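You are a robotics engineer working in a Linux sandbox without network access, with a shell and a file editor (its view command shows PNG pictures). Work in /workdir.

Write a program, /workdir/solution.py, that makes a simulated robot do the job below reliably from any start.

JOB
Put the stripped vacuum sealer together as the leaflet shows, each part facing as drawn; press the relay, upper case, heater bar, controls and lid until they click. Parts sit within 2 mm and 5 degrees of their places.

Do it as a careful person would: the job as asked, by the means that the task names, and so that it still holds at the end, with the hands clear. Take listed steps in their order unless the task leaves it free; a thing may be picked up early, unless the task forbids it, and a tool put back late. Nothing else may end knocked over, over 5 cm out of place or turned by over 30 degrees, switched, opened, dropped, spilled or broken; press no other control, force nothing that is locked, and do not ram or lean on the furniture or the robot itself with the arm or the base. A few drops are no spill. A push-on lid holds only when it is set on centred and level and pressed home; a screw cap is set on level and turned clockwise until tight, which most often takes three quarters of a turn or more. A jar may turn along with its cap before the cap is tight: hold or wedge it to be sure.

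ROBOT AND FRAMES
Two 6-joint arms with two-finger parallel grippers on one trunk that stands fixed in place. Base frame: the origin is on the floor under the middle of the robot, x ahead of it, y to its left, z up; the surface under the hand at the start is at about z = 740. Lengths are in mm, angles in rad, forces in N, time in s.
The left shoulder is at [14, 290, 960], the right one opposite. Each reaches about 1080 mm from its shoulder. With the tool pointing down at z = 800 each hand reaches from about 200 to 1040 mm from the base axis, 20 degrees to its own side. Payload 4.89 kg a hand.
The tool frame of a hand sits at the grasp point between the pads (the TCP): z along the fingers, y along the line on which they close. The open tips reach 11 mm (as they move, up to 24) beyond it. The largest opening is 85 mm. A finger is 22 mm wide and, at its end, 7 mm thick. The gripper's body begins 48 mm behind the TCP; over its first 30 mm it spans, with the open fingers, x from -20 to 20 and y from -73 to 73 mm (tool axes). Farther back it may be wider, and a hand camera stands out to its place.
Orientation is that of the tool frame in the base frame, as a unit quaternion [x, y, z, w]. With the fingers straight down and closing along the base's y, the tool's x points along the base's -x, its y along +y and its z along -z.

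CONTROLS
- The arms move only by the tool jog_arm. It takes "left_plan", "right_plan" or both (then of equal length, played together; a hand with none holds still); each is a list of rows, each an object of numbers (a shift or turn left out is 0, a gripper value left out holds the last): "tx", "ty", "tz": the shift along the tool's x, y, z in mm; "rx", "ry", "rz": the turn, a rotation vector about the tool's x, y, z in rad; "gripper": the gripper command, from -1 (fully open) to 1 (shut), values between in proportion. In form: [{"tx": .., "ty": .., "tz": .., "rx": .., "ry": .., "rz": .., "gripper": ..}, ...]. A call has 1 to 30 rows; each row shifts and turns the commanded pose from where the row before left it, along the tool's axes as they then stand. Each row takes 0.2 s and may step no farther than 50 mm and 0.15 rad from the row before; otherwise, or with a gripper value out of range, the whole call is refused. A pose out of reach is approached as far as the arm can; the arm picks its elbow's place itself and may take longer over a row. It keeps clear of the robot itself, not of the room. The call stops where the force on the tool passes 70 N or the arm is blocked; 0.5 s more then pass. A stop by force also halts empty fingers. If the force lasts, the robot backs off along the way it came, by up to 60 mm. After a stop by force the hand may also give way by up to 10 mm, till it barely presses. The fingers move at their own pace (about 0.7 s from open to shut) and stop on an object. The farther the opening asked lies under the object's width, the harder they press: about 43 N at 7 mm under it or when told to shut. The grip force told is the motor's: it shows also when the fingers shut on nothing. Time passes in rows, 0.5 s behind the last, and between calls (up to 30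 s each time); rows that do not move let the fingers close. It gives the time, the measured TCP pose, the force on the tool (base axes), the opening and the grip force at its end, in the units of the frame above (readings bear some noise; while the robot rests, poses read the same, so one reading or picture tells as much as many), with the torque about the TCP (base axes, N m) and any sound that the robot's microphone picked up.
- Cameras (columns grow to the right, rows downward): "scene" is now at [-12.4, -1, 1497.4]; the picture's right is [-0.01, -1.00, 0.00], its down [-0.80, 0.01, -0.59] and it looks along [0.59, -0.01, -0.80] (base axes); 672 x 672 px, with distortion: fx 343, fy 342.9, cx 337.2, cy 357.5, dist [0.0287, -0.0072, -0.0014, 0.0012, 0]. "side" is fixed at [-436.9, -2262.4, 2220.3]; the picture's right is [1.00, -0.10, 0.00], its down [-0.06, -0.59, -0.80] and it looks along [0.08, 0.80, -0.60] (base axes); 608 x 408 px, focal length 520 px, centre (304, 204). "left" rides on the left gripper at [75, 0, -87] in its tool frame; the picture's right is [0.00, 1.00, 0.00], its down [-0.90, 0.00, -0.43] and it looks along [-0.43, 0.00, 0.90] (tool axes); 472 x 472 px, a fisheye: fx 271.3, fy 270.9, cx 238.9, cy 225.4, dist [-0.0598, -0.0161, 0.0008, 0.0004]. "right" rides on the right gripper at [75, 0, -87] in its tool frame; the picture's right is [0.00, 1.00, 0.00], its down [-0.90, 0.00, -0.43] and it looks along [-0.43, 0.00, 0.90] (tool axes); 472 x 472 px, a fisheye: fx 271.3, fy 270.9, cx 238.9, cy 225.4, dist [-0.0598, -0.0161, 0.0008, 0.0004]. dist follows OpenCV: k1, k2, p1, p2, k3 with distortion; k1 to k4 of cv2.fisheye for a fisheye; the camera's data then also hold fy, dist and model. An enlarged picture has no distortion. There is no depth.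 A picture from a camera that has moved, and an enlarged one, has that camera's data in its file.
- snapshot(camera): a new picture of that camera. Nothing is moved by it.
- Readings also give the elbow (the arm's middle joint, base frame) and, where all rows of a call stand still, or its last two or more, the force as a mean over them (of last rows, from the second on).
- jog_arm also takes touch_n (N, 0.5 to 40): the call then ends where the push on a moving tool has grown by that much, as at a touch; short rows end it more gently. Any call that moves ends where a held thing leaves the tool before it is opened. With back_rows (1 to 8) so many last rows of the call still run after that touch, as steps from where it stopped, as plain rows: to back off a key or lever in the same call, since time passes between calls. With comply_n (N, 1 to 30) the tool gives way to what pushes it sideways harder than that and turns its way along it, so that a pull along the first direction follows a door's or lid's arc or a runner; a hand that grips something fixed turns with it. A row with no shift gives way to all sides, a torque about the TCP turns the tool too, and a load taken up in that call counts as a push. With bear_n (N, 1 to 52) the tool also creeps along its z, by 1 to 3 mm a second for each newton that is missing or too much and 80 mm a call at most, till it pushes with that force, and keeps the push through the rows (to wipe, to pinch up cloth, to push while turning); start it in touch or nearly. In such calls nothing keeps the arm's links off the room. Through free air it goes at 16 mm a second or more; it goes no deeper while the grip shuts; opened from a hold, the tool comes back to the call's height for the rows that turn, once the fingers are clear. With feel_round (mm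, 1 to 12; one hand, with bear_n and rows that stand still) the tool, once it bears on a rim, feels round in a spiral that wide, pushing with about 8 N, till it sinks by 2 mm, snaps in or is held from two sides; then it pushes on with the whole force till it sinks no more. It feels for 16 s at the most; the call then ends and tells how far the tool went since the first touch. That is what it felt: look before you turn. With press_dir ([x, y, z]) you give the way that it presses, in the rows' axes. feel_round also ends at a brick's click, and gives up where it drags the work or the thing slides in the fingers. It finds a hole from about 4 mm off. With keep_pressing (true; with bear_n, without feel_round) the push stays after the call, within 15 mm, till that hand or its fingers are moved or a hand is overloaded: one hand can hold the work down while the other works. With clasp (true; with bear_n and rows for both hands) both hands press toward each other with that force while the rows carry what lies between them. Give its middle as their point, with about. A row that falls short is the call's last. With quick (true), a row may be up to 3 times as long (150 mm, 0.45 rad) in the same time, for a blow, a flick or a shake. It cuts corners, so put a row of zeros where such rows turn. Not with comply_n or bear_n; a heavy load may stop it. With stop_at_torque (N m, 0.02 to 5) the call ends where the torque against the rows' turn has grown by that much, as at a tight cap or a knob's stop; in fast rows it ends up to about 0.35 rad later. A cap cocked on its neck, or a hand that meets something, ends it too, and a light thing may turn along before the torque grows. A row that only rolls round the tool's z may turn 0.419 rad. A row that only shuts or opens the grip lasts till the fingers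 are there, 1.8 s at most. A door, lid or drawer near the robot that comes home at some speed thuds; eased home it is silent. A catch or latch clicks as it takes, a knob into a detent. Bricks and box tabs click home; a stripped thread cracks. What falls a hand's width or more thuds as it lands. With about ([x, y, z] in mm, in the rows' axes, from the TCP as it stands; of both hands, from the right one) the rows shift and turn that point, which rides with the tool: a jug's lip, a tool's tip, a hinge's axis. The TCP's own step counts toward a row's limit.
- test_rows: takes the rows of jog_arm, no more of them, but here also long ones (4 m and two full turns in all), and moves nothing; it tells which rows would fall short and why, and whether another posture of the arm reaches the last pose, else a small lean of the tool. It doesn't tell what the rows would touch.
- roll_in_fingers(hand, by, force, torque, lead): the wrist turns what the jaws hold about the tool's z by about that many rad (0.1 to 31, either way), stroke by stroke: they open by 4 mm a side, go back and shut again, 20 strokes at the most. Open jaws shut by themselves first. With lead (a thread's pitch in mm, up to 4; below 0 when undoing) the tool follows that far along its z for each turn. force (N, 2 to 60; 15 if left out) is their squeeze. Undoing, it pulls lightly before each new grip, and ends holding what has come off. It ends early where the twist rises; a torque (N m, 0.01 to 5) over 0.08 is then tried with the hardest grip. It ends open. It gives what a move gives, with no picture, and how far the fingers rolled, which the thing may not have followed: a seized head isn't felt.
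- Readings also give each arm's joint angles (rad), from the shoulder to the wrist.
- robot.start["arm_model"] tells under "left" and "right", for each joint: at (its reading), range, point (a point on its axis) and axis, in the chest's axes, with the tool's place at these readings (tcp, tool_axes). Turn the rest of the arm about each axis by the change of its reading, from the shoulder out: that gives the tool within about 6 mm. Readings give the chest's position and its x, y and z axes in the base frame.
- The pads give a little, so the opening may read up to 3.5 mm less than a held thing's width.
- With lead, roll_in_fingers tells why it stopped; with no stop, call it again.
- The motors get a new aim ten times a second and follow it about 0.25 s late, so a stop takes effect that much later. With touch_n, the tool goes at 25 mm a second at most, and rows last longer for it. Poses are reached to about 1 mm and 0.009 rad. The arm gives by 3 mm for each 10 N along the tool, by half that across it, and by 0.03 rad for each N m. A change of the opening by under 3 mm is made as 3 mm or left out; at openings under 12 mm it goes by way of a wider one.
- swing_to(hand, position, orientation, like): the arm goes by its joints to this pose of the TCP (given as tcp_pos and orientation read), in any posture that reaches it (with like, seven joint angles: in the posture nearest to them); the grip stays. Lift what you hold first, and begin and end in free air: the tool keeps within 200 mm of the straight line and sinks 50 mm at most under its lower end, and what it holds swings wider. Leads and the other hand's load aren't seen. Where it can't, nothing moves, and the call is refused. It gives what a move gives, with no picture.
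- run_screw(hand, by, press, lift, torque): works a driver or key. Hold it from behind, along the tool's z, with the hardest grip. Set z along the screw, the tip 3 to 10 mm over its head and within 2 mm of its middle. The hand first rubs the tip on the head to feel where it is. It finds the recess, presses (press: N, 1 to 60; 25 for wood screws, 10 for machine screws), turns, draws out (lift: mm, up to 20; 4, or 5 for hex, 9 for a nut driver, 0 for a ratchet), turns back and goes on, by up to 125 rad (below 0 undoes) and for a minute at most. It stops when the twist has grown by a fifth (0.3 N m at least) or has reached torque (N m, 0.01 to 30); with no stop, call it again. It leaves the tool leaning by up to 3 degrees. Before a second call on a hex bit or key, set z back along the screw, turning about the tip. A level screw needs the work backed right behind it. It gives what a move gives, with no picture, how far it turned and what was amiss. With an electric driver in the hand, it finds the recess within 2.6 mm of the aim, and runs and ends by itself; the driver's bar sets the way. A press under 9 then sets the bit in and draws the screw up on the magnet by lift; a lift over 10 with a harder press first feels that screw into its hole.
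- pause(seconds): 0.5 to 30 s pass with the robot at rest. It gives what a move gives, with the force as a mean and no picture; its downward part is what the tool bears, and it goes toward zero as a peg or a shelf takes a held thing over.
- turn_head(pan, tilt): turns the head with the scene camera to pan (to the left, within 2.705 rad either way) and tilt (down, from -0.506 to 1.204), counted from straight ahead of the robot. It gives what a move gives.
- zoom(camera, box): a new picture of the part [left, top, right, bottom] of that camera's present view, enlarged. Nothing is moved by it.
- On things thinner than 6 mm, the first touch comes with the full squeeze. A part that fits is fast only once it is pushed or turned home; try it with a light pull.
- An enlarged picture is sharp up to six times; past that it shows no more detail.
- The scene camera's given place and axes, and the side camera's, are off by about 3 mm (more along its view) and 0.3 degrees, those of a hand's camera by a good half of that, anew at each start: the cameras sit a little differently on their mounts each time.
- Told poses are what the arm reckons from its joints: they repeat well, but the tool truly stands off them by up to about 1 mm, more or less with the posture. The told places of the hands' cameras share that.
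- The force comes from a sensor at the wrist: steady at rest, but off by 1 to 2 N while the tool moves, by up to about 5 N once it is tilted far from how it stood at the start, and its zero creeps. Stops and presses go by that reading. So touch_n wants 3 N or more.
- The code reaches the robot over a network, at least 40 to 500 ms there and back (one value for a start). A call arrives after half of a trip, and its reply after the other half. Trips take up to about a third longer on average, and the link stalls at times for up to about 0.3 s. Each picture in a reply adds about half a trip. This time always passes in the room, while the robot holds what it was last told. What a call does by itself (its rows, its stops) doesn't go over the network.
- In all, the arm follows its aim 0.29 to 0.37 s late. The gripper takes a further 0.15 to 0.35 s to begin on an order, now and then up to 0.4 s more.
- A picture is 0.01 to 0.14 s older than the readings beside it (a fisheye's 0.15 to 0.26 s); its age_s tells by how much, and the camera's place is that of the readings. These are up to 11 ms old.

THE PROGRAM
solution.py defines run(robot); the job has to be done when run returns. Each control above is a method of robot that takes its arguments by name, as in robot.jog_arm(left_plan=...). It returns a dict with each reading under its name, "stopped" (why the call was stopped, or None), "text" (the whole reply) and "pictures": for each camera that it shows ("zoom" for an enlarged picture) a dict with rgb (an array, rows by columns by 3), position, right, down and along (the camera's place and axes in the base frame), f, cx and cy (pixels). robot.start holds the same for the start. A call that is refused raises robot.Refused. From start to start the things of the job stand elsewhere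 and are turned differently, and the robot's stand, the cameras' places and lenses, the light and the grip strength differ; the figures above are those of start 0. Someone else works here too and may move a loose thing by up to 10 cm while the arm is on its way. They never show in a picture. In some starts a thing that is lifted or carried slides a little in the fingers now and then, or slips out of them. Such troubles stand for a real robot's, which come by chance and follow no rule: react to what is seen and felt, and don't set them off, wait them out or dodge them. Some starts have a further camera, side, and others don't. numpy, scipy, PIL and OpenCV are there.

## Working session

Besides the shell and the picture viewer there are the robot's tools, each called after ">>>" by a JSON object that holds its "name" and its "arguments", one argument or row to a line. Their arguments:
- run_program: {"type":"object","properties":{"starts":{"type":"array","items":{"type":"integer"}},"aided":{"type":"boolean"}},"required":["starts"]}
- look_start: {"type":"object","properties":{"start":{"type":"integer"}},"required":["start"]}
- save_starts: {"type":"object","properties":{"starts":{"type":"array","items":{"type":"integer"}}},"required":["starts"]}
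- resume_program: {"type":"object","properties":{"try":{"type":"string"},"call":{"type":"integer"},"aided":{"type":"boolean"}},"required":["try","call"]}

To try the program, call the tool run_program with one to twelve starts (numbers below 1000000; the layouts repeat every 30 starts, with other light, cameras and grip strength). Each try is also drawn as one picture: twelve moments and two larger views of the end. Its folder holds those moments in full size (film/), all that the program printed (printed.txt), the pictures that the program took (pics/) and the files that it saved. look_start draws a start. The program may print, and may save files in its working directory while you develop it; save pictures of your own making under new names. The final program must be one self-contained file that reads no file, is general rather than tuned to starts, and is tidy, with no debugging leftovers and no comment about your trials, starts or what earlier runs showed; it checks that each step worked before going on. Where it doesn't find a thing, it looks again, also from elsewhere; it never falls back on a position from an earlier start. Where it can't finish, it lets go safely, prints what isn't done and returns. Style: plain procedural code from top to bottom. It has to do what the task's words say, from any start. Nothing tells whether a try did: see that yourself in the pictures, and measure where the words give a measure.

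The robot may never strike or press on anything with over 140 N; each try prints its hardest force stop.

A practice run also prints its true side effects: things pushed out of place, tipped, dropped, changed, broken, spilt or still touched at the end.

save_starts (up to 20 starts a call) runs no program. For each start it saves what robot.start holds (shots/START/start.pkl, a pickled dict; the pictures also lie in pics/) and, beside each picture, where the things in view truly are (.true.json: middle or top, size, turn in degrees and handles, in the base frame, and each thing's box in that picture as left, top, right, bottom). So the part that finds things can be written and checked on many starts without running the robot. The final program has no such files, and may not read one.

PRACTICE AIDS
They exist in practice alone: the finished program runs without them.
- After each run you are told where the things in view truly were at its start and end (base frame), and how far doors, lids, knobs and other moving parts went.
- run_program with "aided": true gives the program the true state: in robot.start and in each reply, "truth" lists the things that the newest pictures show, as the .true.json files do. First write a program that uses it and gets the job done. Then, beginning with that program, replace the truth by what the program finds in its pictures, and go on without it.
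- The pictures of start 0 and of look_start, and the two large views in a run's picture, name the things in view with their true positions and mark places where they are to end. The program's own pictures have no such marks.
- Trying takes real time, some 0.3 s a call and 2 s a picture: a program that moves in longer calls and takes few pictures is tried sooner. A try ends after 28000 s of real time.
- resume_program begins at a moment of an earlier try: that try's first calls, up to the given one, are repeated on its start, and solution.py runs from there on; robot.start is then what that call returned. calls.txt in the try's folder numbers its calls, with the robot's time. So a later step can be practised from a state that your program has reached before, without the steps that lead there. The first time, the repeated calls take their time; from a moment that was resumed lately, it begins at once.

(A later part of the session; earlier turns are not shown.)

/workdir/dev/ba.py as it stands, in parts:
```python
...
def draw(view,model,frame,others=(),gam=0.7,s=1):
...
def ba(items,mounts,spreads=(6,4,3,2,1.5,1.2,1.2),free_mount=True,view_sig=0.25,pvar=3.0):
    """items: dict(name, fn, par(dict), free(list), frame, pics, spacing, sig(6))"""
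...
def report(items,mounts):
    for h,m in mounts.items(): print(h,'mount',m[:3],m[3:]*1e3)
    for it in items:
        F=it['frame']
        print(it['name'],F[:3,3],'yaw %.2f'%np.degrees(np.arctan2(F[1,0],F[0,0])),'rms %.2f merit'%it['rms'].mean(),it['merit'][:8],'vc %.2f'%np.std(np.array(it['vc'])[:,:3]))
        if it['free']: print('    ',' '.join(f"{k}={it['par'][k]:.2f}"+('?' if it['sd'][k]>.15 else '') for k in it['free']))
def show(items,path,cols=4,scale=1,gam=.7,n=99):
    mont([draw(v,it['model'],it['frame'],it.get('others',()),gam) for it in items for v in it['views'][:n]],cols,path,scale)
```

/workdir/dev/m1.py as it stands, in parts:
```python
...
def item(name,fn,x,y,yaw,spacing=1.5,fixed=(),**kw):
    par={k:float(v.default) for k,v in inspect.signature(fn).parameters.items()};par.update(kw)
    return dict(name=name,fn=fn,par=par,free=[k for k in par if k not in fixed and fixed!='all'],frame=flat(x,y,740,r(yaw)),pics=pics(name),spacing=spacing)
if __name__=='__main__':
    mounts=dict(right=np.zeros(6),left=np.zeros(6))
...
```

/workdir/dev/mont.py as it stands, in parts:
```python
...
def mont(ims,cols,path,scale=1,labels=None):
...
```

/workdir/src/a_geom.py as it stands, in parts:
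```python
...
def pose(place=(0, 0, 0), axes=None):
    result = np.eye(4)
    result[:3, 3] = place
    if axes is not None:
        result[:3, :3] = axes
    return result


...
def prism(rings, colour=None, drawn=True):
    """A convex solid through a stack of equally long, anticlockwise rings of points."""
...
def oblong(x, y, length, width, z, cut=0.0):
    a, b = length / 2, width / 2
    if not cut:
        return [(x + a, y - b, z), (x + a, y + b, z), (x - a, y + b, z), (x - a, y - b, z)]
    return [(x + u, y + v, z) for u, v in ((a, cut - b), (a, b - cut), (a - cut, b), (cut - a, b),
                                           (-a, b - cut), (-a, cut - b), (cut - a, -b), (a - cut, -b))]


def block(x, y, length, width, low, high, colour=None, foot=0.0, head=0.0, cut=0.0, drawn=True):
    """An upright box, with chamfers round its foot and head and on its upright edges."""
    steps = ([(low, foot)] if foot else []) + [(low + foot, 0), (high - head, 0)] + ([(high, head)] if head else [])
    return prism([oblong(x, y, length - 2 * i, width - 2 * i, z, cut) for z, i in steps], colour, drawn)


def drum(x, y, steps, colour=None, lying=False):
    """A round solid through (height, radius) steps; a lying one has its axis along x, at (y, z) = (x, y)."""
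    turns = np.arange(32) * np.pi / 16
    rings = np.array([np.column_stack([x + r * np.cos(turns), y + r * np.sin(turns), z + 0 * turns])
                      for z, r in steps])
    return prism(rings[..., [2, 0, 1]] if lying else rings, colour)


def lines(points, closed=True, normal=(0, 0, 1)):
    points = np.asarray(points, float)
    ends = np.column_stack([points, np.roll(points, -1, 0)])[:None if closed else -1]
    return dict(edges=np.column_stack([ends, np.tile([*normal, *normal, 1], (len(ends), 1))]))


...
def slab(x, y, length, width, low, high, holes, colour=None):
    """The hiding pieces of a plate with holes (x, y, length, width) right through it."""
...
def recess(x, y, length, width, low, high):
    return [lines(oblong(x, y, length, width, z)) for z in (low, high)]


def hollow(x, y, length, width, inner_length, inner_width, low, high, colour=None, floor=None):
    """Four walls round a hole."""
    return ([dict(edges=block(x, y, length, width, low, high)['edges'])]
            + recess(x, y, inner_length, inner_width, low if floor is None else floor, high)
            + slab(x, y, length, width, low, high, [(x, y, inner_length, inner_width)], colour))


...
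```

View /workdir/pics/m1.png

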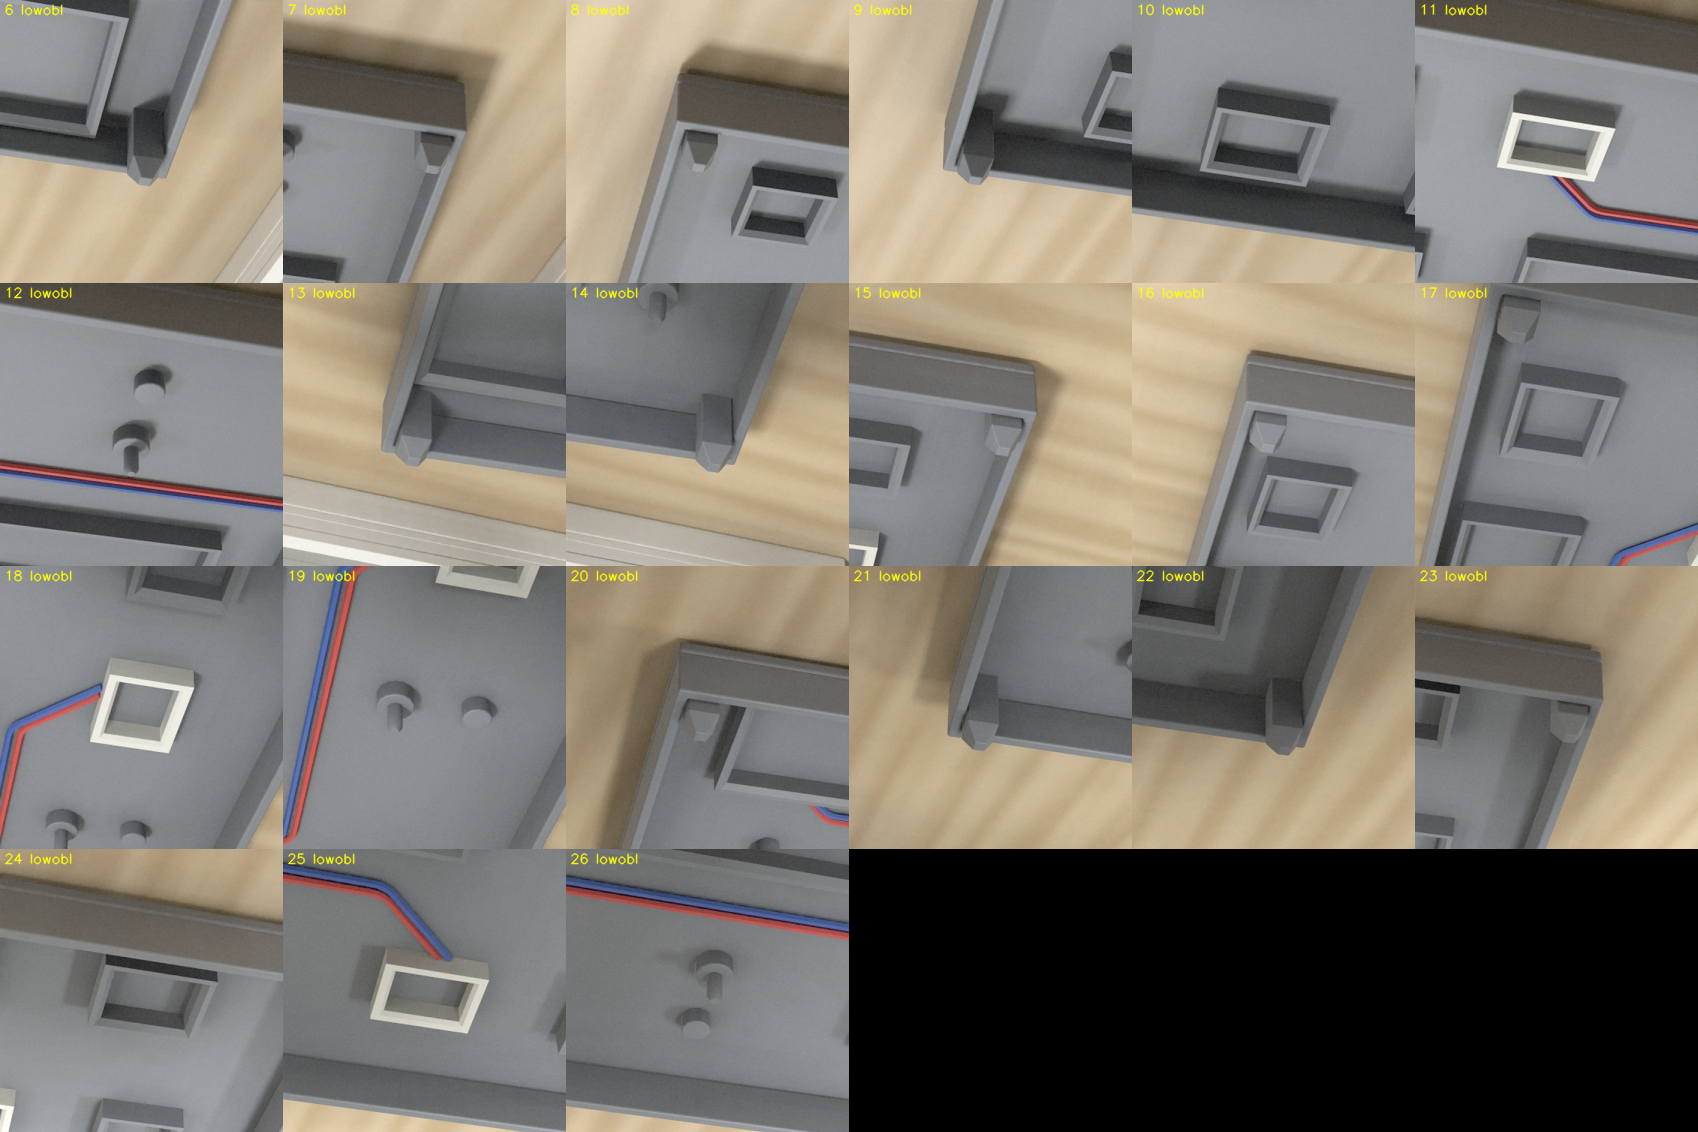

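View /workdir/pics/m.png

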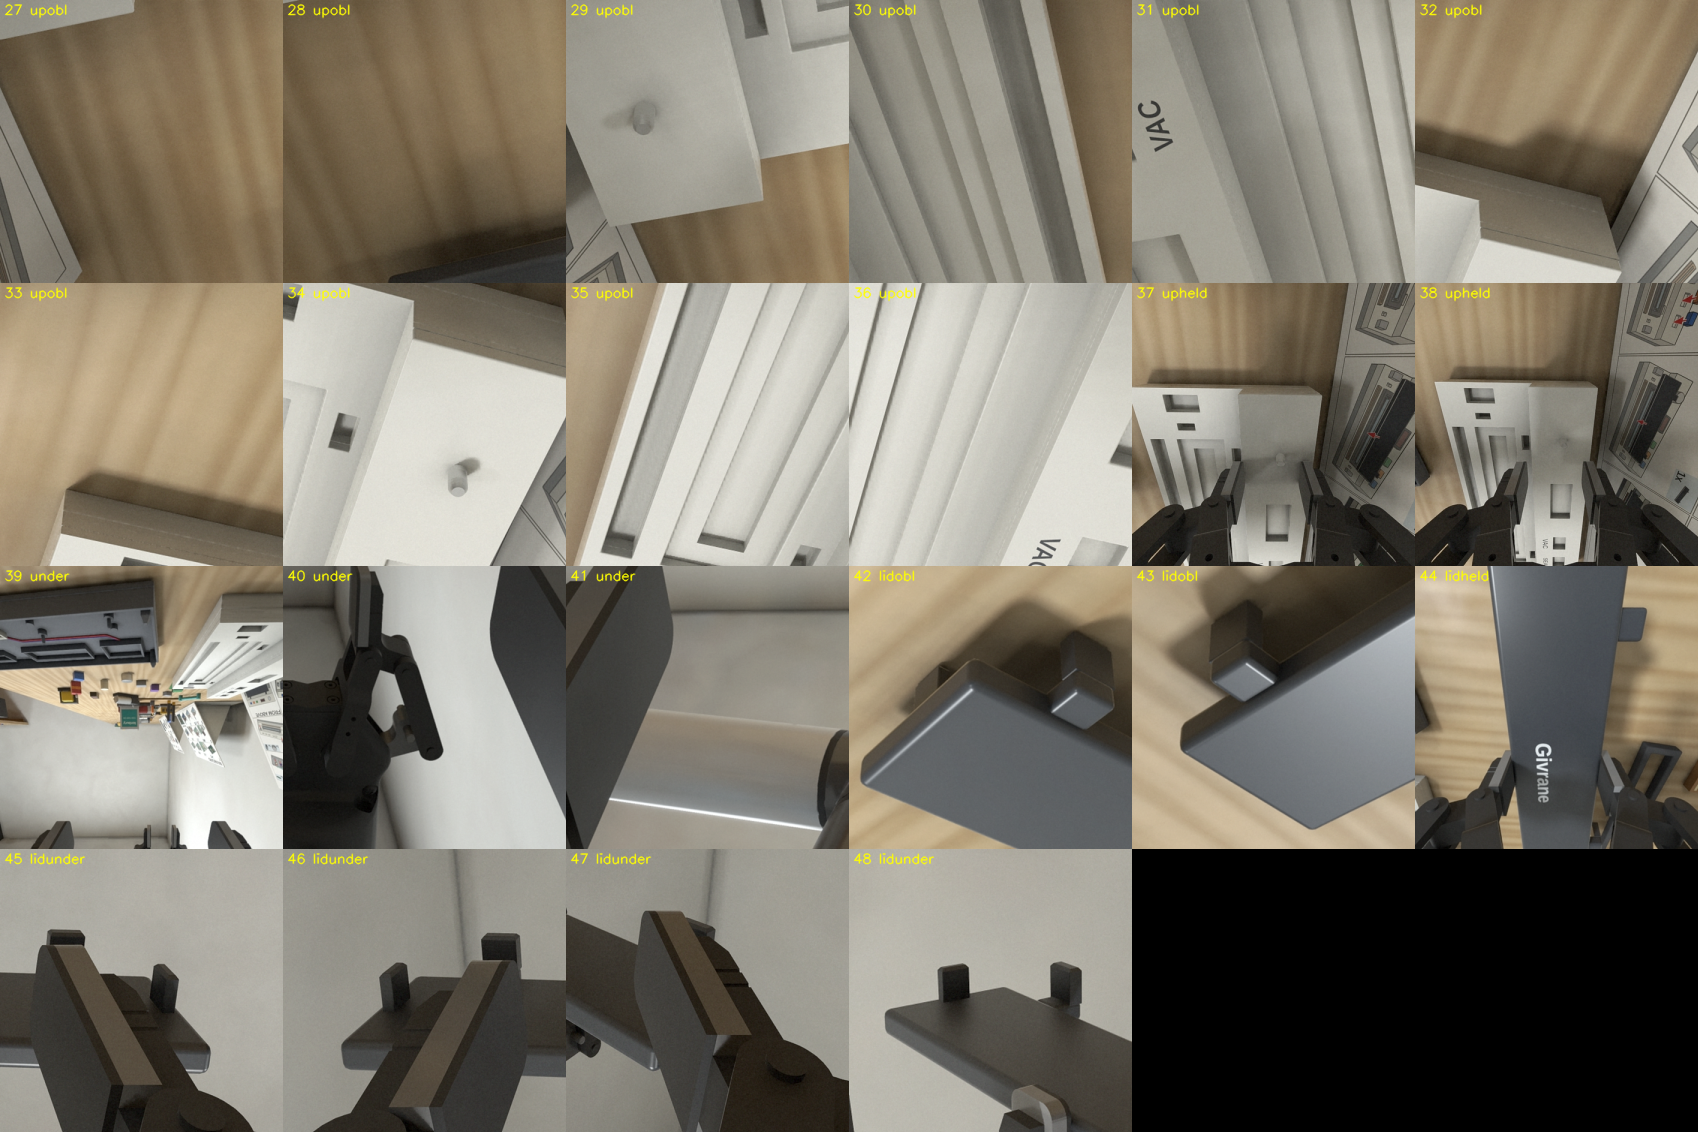

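```bash
cd /workdir; cat > dev/m4.py <<'EOF'
from m1 import *
import m1
L2=pickle.load(open('runs/006_start0/log.pkl','rb'))
def lower(l=280,w=132,h=20,wall=3,fl=4,tx=-94,ty=40,px=0,py=40,vx=90,vy=40,rx=48,ry=-25,fx=100,fy=-25,bx=-52,by=-25,ph=10,pw=7,pi=3,pj=1,pk=1.,rh=12,rw=8,ri=3,sh=10,sr=4.5,s2=3.5,cx=132.5,cy=58.5,cw=8,ch=20,cz=28,ct=4,pr=2,pz=16,pt=19):
    out=hollow(0,0,l,w,l-2*wall,w-2*wall,0,h,floor=fl)+[block(0,0,l,w,0,fl,drawn=False)]
    for x,y,a,b,H,W,I in ((tx,ty,46,36,ph,pw,pi),(px,py,84,28,ph,pw,pi),(vx,vy,22,18,ph,pw,pi),(fx,fy,18,18,ph,pw,pi),(rx,ry,20,15,rh,rw,ri)):
        out+=[dict(edges=block(x,y,a+W,b+W,fl,H)['edges']),lines(oblong(x,y,a+I,b+I,H))]+recess(x,y,a+pj,b+pj,fl,H-pk)+slab(x,y,a+W,b+W,fl,H-pk,[(x,y,a+pj,b+pj)])+slab(x,y,a+W,b+W,H-pk,H,[(x,y,a+I,b+I)])
    for s in (-1,1):
        out+=[drum(bx+42*s,by+11*s,[(fl,sr),(sh,sr)]),drum(bx+42*s,by-11*s,[(fl,s2),(sh,s2)]),drum(bx+42*s,by+11*s,[(sh,pr),(pz,pr),(pt,.6)])]
        for t in (-1,1): out.append(prism([oblong(s*cx,t*cy,c,c,z) for c,z in ((cw,fl),(cw,ch),(ct,cz))]))
    return out
def lid(l=232,w=56,z0=15,h=23,tx=85,ty=34,tl=14,tw=12,t0=12,t1=20,py=35,pl=14,pw=6,hx=111,hy=-2,hl=5,hw=12):
    return [block(0,0,l,w,z0,h,head=.6,foot=.6,cut=.6)]+[q for s in (-1,1) for q in (block(s*tx,ty,tl,tw,t0,t1,head=.6,cut=.6),block(s*tx,py,pl,pw,0,t0,foot=1),block(s*hx,hy,hl,hw,0,z0,foot=1))]
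if __name__=='__main__':
    mounts=dict(right=np.array([0.11,-0.16,1.9,-1.3e-3,0,-.4e-3]),left=np.array([-0.13,-2.95,1.07,1e-3,-3e-3,0]))
    a=item('lower',lower,542.7,-50.3,-172.85,3,fixed=('l','w','pk','pj'));a['pics']=a['pics']+[p for p in L2 if p['tag']=='lowobl'];a['sig']=[5,5,.05,1e-4,1e-4,.1]
    b=item('lid',lid,671.4,153.6,3.25);b['pics']=b['pics']+[p for p in L2 if p['tag']=='lidobl']
    its=[a,b,item('heater',heater,631.8,315.1,-5.65,3,'all',f=.6,h=11.8),item('board',board,761.05,-323.96,-88.8,2,'all',t=1.2,bl=23.7,bw=23.7,h=15.6,kx=24,ky=8,kh=2,cr=3.9,ch=12.4)]
    ba(its,mounts,spreads=(4,4,3,3,2,2,1.5,1.5,1.2,1.2),pvar=.7)
    report(its,mounts)
    mont([draw(it['views'][j],it['model'],it['frame'],(),g) for it,j,g in [(a,16,.6),(a,18,.6),(a,20,.6),(a,21,.6),(a,22,.6),(a,5,.6),(b,6,.6),(b,7,.6)]],4,'pics/m.png',.9)
EOF
time python3 dev/m4.py
```

```text
right mount [ 0.02 -0.13  0.66] [0.2  0.6  0.35]
left mount [-1.21 -3.93 -1.02] [-1.92  1.99 -0.27]
lower [542.77 -50.24 740.04] yaw -172.84 rms 0.68 merit [0.77 0.65 0.76 0.73 0.81 0.73 0.76 0.73] vc 0.21
     h=19.14 wall=2.70 fl=5.33 tx=-93.53 ty=39.90 px=-0.15 py=39.90 vx=90.07 vy=39.89 rx=47.94 ry=-25.14 fx=100.15 fy=-25.15 bx=-52.10 by=-25.08 ph=10.53 pw=7.02 pi=1.43 rh=11.42 rw=6.72 ri=2.48 sh=10.23 sr=4.82 s2=3.75 cx=132.78 cy=58.77 cw=8.03 ch=22.29 cz=27.29 ct=3.13 pr=1.95 pz=16.70? pt=18.63?
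lid [671.57 152.81 740.2 ] yaw 2.97 rms 0.75 merit [0.62 0.59 0.75 0.69 0.81 0.58 0.45 0.5 ] vc 0.39
     l=233.72? w=57.18 z0=15.08 h=23.41 tx=84.60 ty=34.32 tl=14.19 tw=12.90 t0=11.95 t1=21.02 py=36.60 pl=14.16 pw=6.39 hx=111.07? hy=-1.31 hl=5.27? hw=12.08?
heater [631.81 315.11 739.77] yaw -5.64 rms 0.67 merit [0.82 0.74 0.84 0.84 0.76 0.76 0.8  0.82] vc 0.11
board [ 761.04 -323.96  740.3 ] yaw -88.81 rms 0.53 merit [0.84 0.82 0.81 0.82] vc 0.20
real	0m16.585s
user	0m26.176s
sys	0m2.880s
```

View /workdir/pics/m.png

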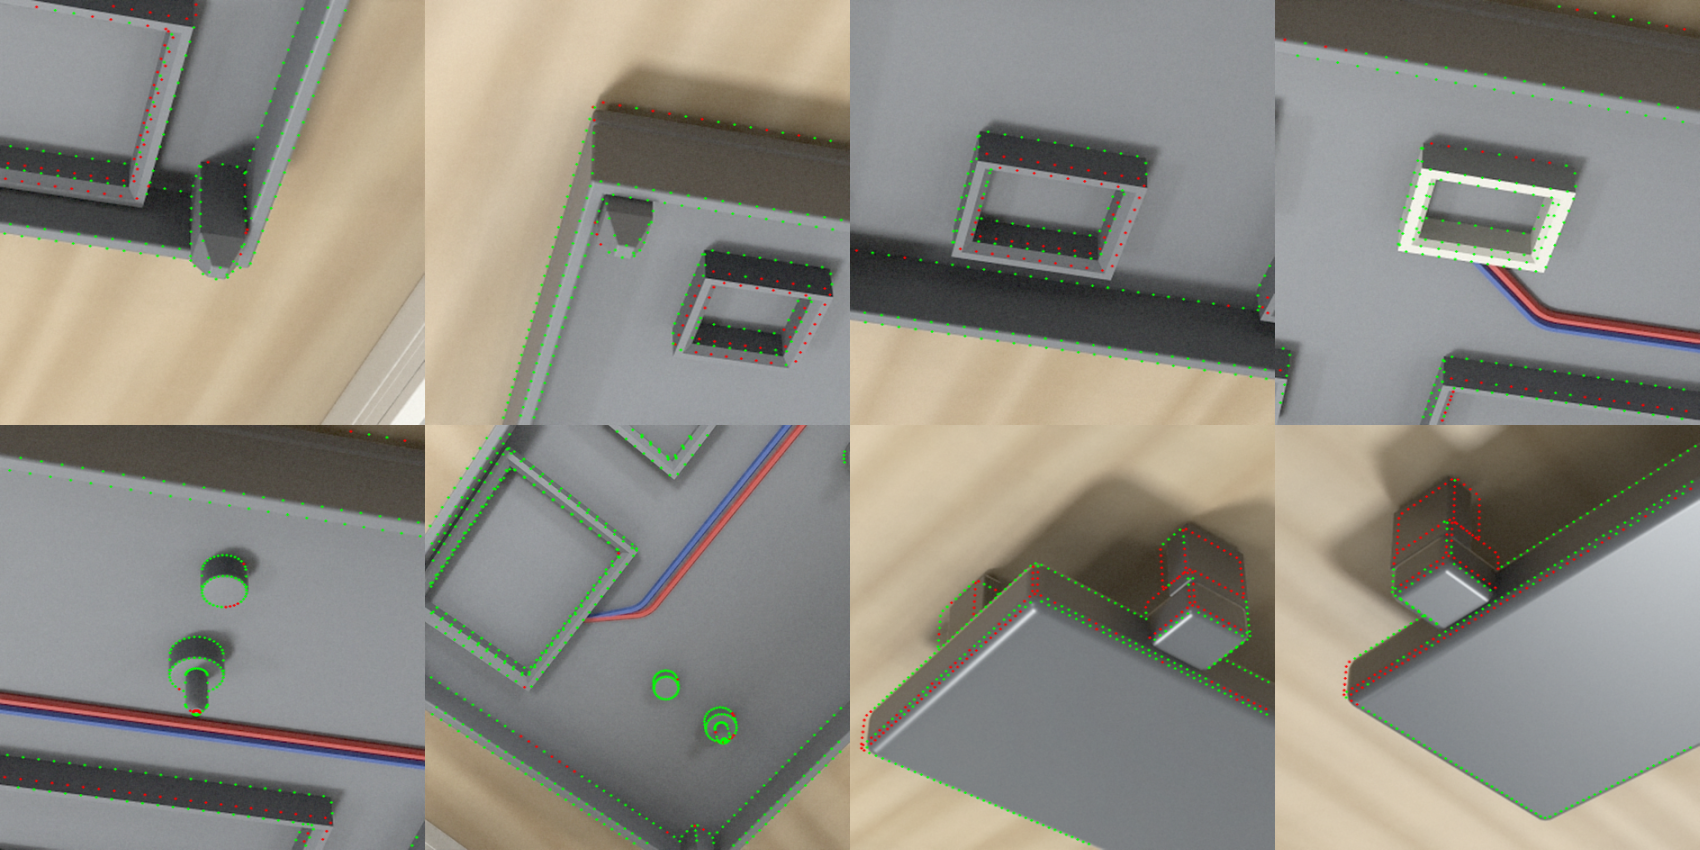

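```bash
cd /workdir; cat > dev/m5.py <<'EOF'
from m1 import *
L2=pickle.load(open('runs/006_start0/log.pkl','rb'))
L3=pickle.load(open('runs/003_start0/log.pkl','rb'))
def tip(w): return -33.2+np.sqrt(57.5**2-(w/2-5.6)**2)
def mk(w):
    def pads(pw=22,pl=37.5,t=7.5,t1=1.2,dz=0,dw=0):
        z=tip(w)+dz
        return [q for s in(-1,1) for q in (block(0,s*(w/2+dw+t/2),pw,t,z-pl,z),lines([(pw/2,s*(w/2+dw+t1),z-pl),(pw/2,s*(w/2+dw+t1),z)],False,(1,0,0)))]
    return pads
if __name__=='__main__':
    its=[]
    for p in L2[:6]+[L3[4],L3[6]]:
        it=item('pads',mk(p['width']),0,0,0,1.,fixed=('pw','dz'));it['pics']=[p];it['frame']=pose(p['tcp'],p['R']);it['sig']=[.05,.05,.05,.001,.001,.001];its.append(it)
    mounts=dict(right=np.array([0.11,-0.16,1.5,-1.3e-3,0,-.4e-3]),left=np.array([-0.13,-2.95,1.07,1e-3,-3e-3,0]))
    ba(its,mounts,spreads=(6,4,4,3,3,2,2,1.5,1.5,1.2,1.2),pvar=.5,view_sig=.05)
    report(its,mounts)
    show(its,'pics/m.png',4,.9,.5)
EOF
time python3 dev/m5.py
```

```text
right mount [ 0.34  0.06 -1.99] [14.48  0.38  0.87]
left mount [ 0.51 -2.61  0.05] [10.67 -1.73  0.67]
pads [ 399.94 -519.5   899.87] yaw 180.00 rms 0.58 merit [0.74] vc 0.04
     pl=36.68? t=6.96 t1=1.78 dw=0.54
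pads [ 399.98 -519.49  899.89] yaw 179.99 rms 0.49 merit [0.8] vc 0.01
     pl=36.49? t=6.92 t1=1.73 dw=0.47
pads [ 400.03 -519.51  899.92] yaw 179.98 rms 0.48 merit [0.82] vc 0.02
     pl=36.20? t=6.87 t1=1.70 dw=0.34
pads [400.17 540.3  900.38] yaw -179.99 rms 0.46 merit [0.77] vc 0.02
     pl=36.85? t=6.83 t1=1.65 dw=0.50
pads [400.21 540.31 900.41] yaw -179.99 rms 0.43 merit [0.82] vc 0.01
     pl=36.73? t=6.84 t1=1.64 dw=0.45
pads [400.22 540.29 900.41] yaw 179.99 rms 0.44 merit [0.81] vc 0.02
     pl=36.59? t=6.81 t1=1.64 dw=0.14
pads [ 399.78 -260.48  800.09] yaw 179.79 rms 0.33 merit [0.83] vc 0.03
     pl=37.20? t=6.80 t1=1.66 dw=0.31
pads [ 400.07 -260.13  799.54] yaw 179.78 rms 0.36 merit [0.86] vc 0.04
     pl=36.52? t=6.87 t1=1.67 dw=0.04
real	0m1.404s
user	0m2.006s
sys	0m0.119s
```

View /workdir/pics/m.png

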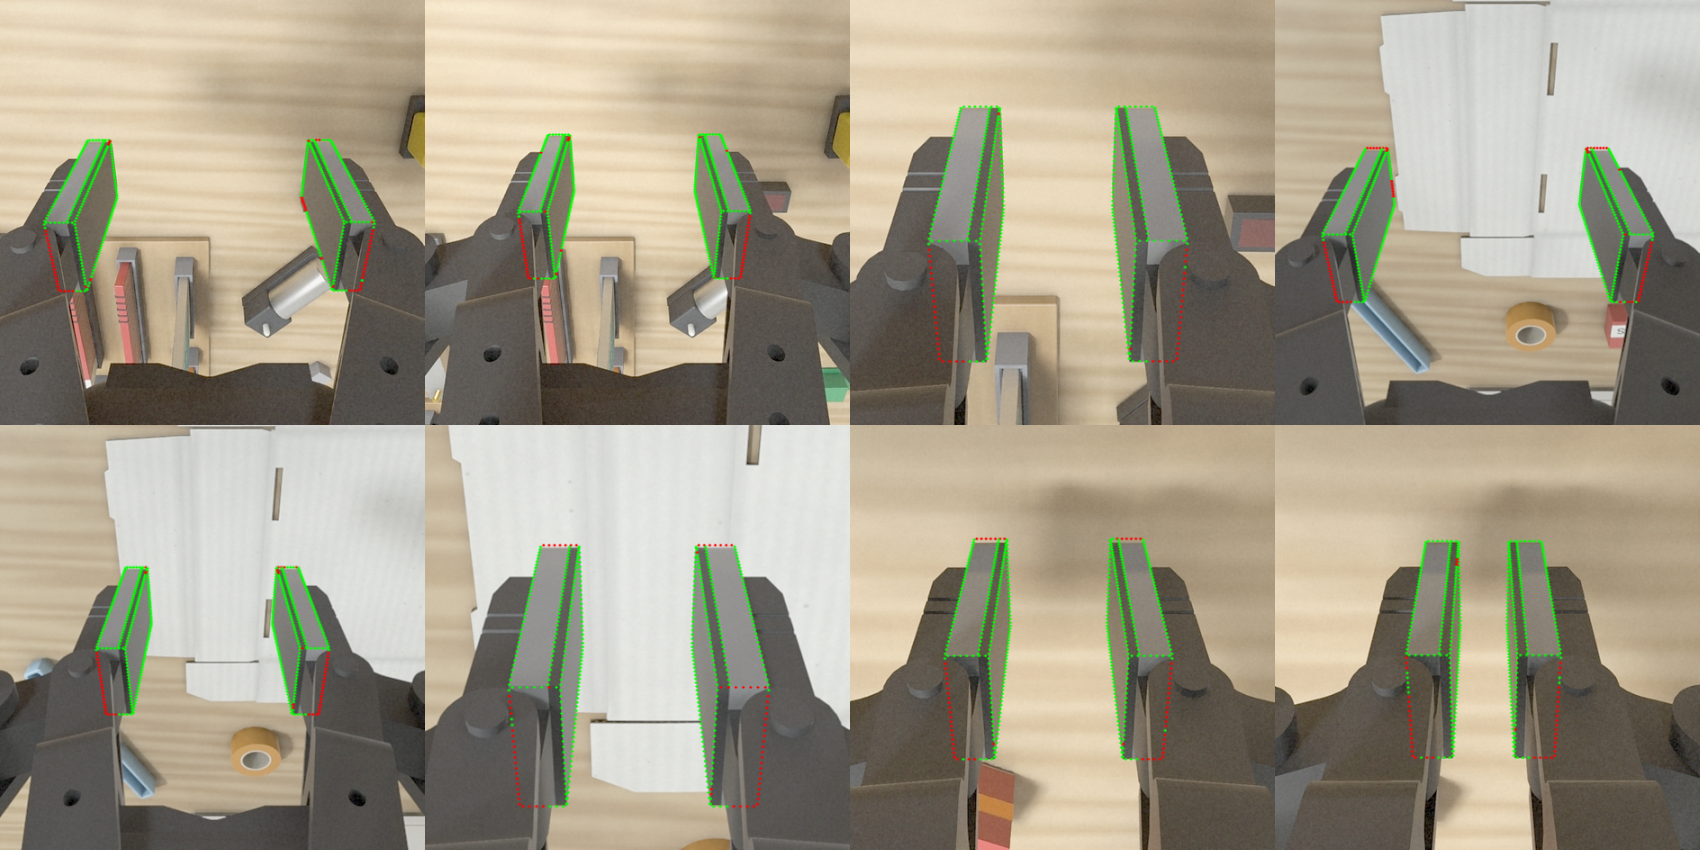

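```bash
cd /workdir; cat > dev/m6.py <<'EOF'
from m1 import *
from m4 import lower,lid
from m3 import upper
L2=pickle.load(open('runs/006_start0/log.pkl','rb'))
L3=pickle.load(open('runs/003_start0/log.pkl','rb'))
def tip(w): return -33.2+np.sqrt(57.5**2-(w/2-5.6)**2)
def mk(w):
    def pads(pw=22,pl=37.5,t=7.,t1=1.7,dz=0,dw=0,dx=0,tl=0):
        z=tip(w)+dz;out=[]
        for s in (-1,1):
            y=lambda d,k:s*(w/2+dw+d+tl*k)
            b=prism([oblong(dx,y(t/2,0),pw,t,z-pl),oblong(dx,y(t/2,1),pw,t,z)]);b['edges']=b['edges'][:0]
            x=dx+pw/2
            out+=[b,lines([(x,y(0,0),z-pl),(x,y(t,0),z-pl),(x,y(t,1),z),(x,y(0,1),z)],True,(1,0,0)),lines([(x,y(t1,0),z-pl),(x,y(t1,1),z)],False,(1,0,0)),
              lines([(x,y(0,0),z-pl),(x-pw,y(0,0),z-pl),(x-pw,y(0,1),z),(x,y(0,1),z)],False,(0,-s,0))]
        return out
    return pads
if __name__=='__main__':
    mounts=dict(right=np.array([0.11,-0.16,1.5,-1.3e-3,0,-.4e-3]),left=np.array([-0.13,-2.95,1.07,1e-3,-3e-3,0]))
    a=item('lower',lower,542.7,-50.3,-172.85,3,fixed=('l','w','pk','pj'),ph=12,rh=12,fl=5.5,pw=6.5,rw=6.5,sh=10.5,sr=4.8,s2=3.8,ch=22,ct=3,cx=132.8,cy=58.8);a['pics']=a['pics']+[p for p in L2 if p['tag']=='lowobl'];a['sig']=[5,5,.5,1e-4,1e-4,.1]
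    ba([a],mounts,spreads=(3,2,2,1.5,1.5,1.2,1.2),pvar=.7)
    report([a],mounts)
    its=[]
    for p in L2[:6]+[L3[4],L3[6]]:
        it=item('pads',mk(p['width']),0,0,0,1.);it['pics']=[p];it['frame']=pose(p['tcp'],p['R']);it['sig']=[.01,.01,.01,.0003,.0003,.0003];its.append(it)
    ba(its,mounts,spreads=(8,6,4,4,3,3,2,2,1.5,1.5,1.2,1.2),pvar=1.,view_sig=.03,free_mount=False)
    report(its,mounts)
    mont([draw(it['views'][j],it['model'],it['frame'],(),g) for it,j,g in [(a,16,.6),(a,20,.6),(a,21,.6),(a,5,.6),(its[1],0,.5),(its[2],0,.5),(its[4],0,.5),(its[5],0,.5)]],4,'pics/m.png',.9)
EOF
time python3 dev/m6.py
```

```text
right mount [ 0.    0.7  -0.38] [1.08 0.71 0.28]
left mount [0. 0. 0.] [0. 0. 0.]
lower [542.78 -50.22 741.07] yaw -172.83 rms 0.57 merit [0.78 0.7  0.86 0.83 0.79 0.72 0.83 0.85] vc 0.19
     h=19.24 wall=2.69 fl=5.40 tx=-94.22 ty=40.02 px=-0.10 py=40.03 vx=90.02 vy=40.06 rx=47.94 ry=-25.11 fx=100.09 fy=-25.15 bx=-52.09 by=-25.07 ph=12.35 pw=7.14 pi=4.01 rh=11.51 rw=6.72 ri=2.49 sh=10.32 sr=4.84 s2=3.75 cx=132.78 cy=58.74 cw=7.95 ch=22.55 cz=27.39 ct=3.09 pr=1.96 pz=16.78? pt=18.61?
right mount [ 0.    0.7  -0.38] [1.08 0.71 0.28]
left mount [ 0. -0. -0.] [ 0.  0. -0.]
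pads [ 400.   -519.52  899.9 ] yaw 179.99 rms 0.36 merit [0.84] vc 0.08
     pw=21.98? pl=37.46? t=6.64 t1=1.57 dz=-0.28? dw=-0.05? dx=-0.76? tl=0.04
pads [ 400.   -519.52  899.9 ] yaw 180.00 rms 0.50 merit [0.87] vc 0.08
     pw=21.91? pl=35.85? t=6.84 t1=1.70 dz=-0.62? dw=0.40? dx=-1.90? tl=-0.17
pads [ 400.   -519.53  899.9 ] yaw -180.00 rms 0.28 merit [0.9] vc 0.12
     pw=21.86? pl=37.27? t=6.63 t1=1.59 dz=-0.35? dw=0.12 dx=-0.78? tl=-0.00
pads [400.2  540.28 900.4 ] yaw 179.99 rms 0.61 merit [0.74] vc 0.09
     pw=25.18? pl=38.10? t=5.10 t1=0.14 dz=-0.58? dw=0.57? dx=-1.77? tl=0.01
pads [400.2  540.28 900.4 ] yaw 180.00 rms 0.52 merit [0.8] vc 0.08
     pw=22.51? pl=37.31? t=6.63 t1=1.46 dz=-0.75? dw=0.54? dx=-3.19? tl=-0.07
pads [400.2  540.27 900.4 ] yaw -180.00 rms 0.37 merit [0.85] vc 0.12
     pw=22.40? pl=37.44? t=6.71 t1=1.57 dz=-0.39? dw=0.20 dx=-3.35? tl=-0.05
pads [ 399.8  -260.44  800.1 ] yaw 179.78 rms 0.36 merit [0.88] vc 0.16
     pw=21.83? pl=37.40? t=6.64 t1=1.60 dz=-0.62? dw=0.14 dx=-1.21? tl=0.01
pads [ 400.   -260.21  799.5 ] yaw 179.78 rms 0.27 merit [0.91] vc 0.05
     pw=21.44? pl=37.16? t=6.71 t1=1.62 dz=-0.42? dw=-0.06 dx=-0.99? tl=-0.00
real	0m10.950s
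user	0m17.668s
sys	0m1.808s
```

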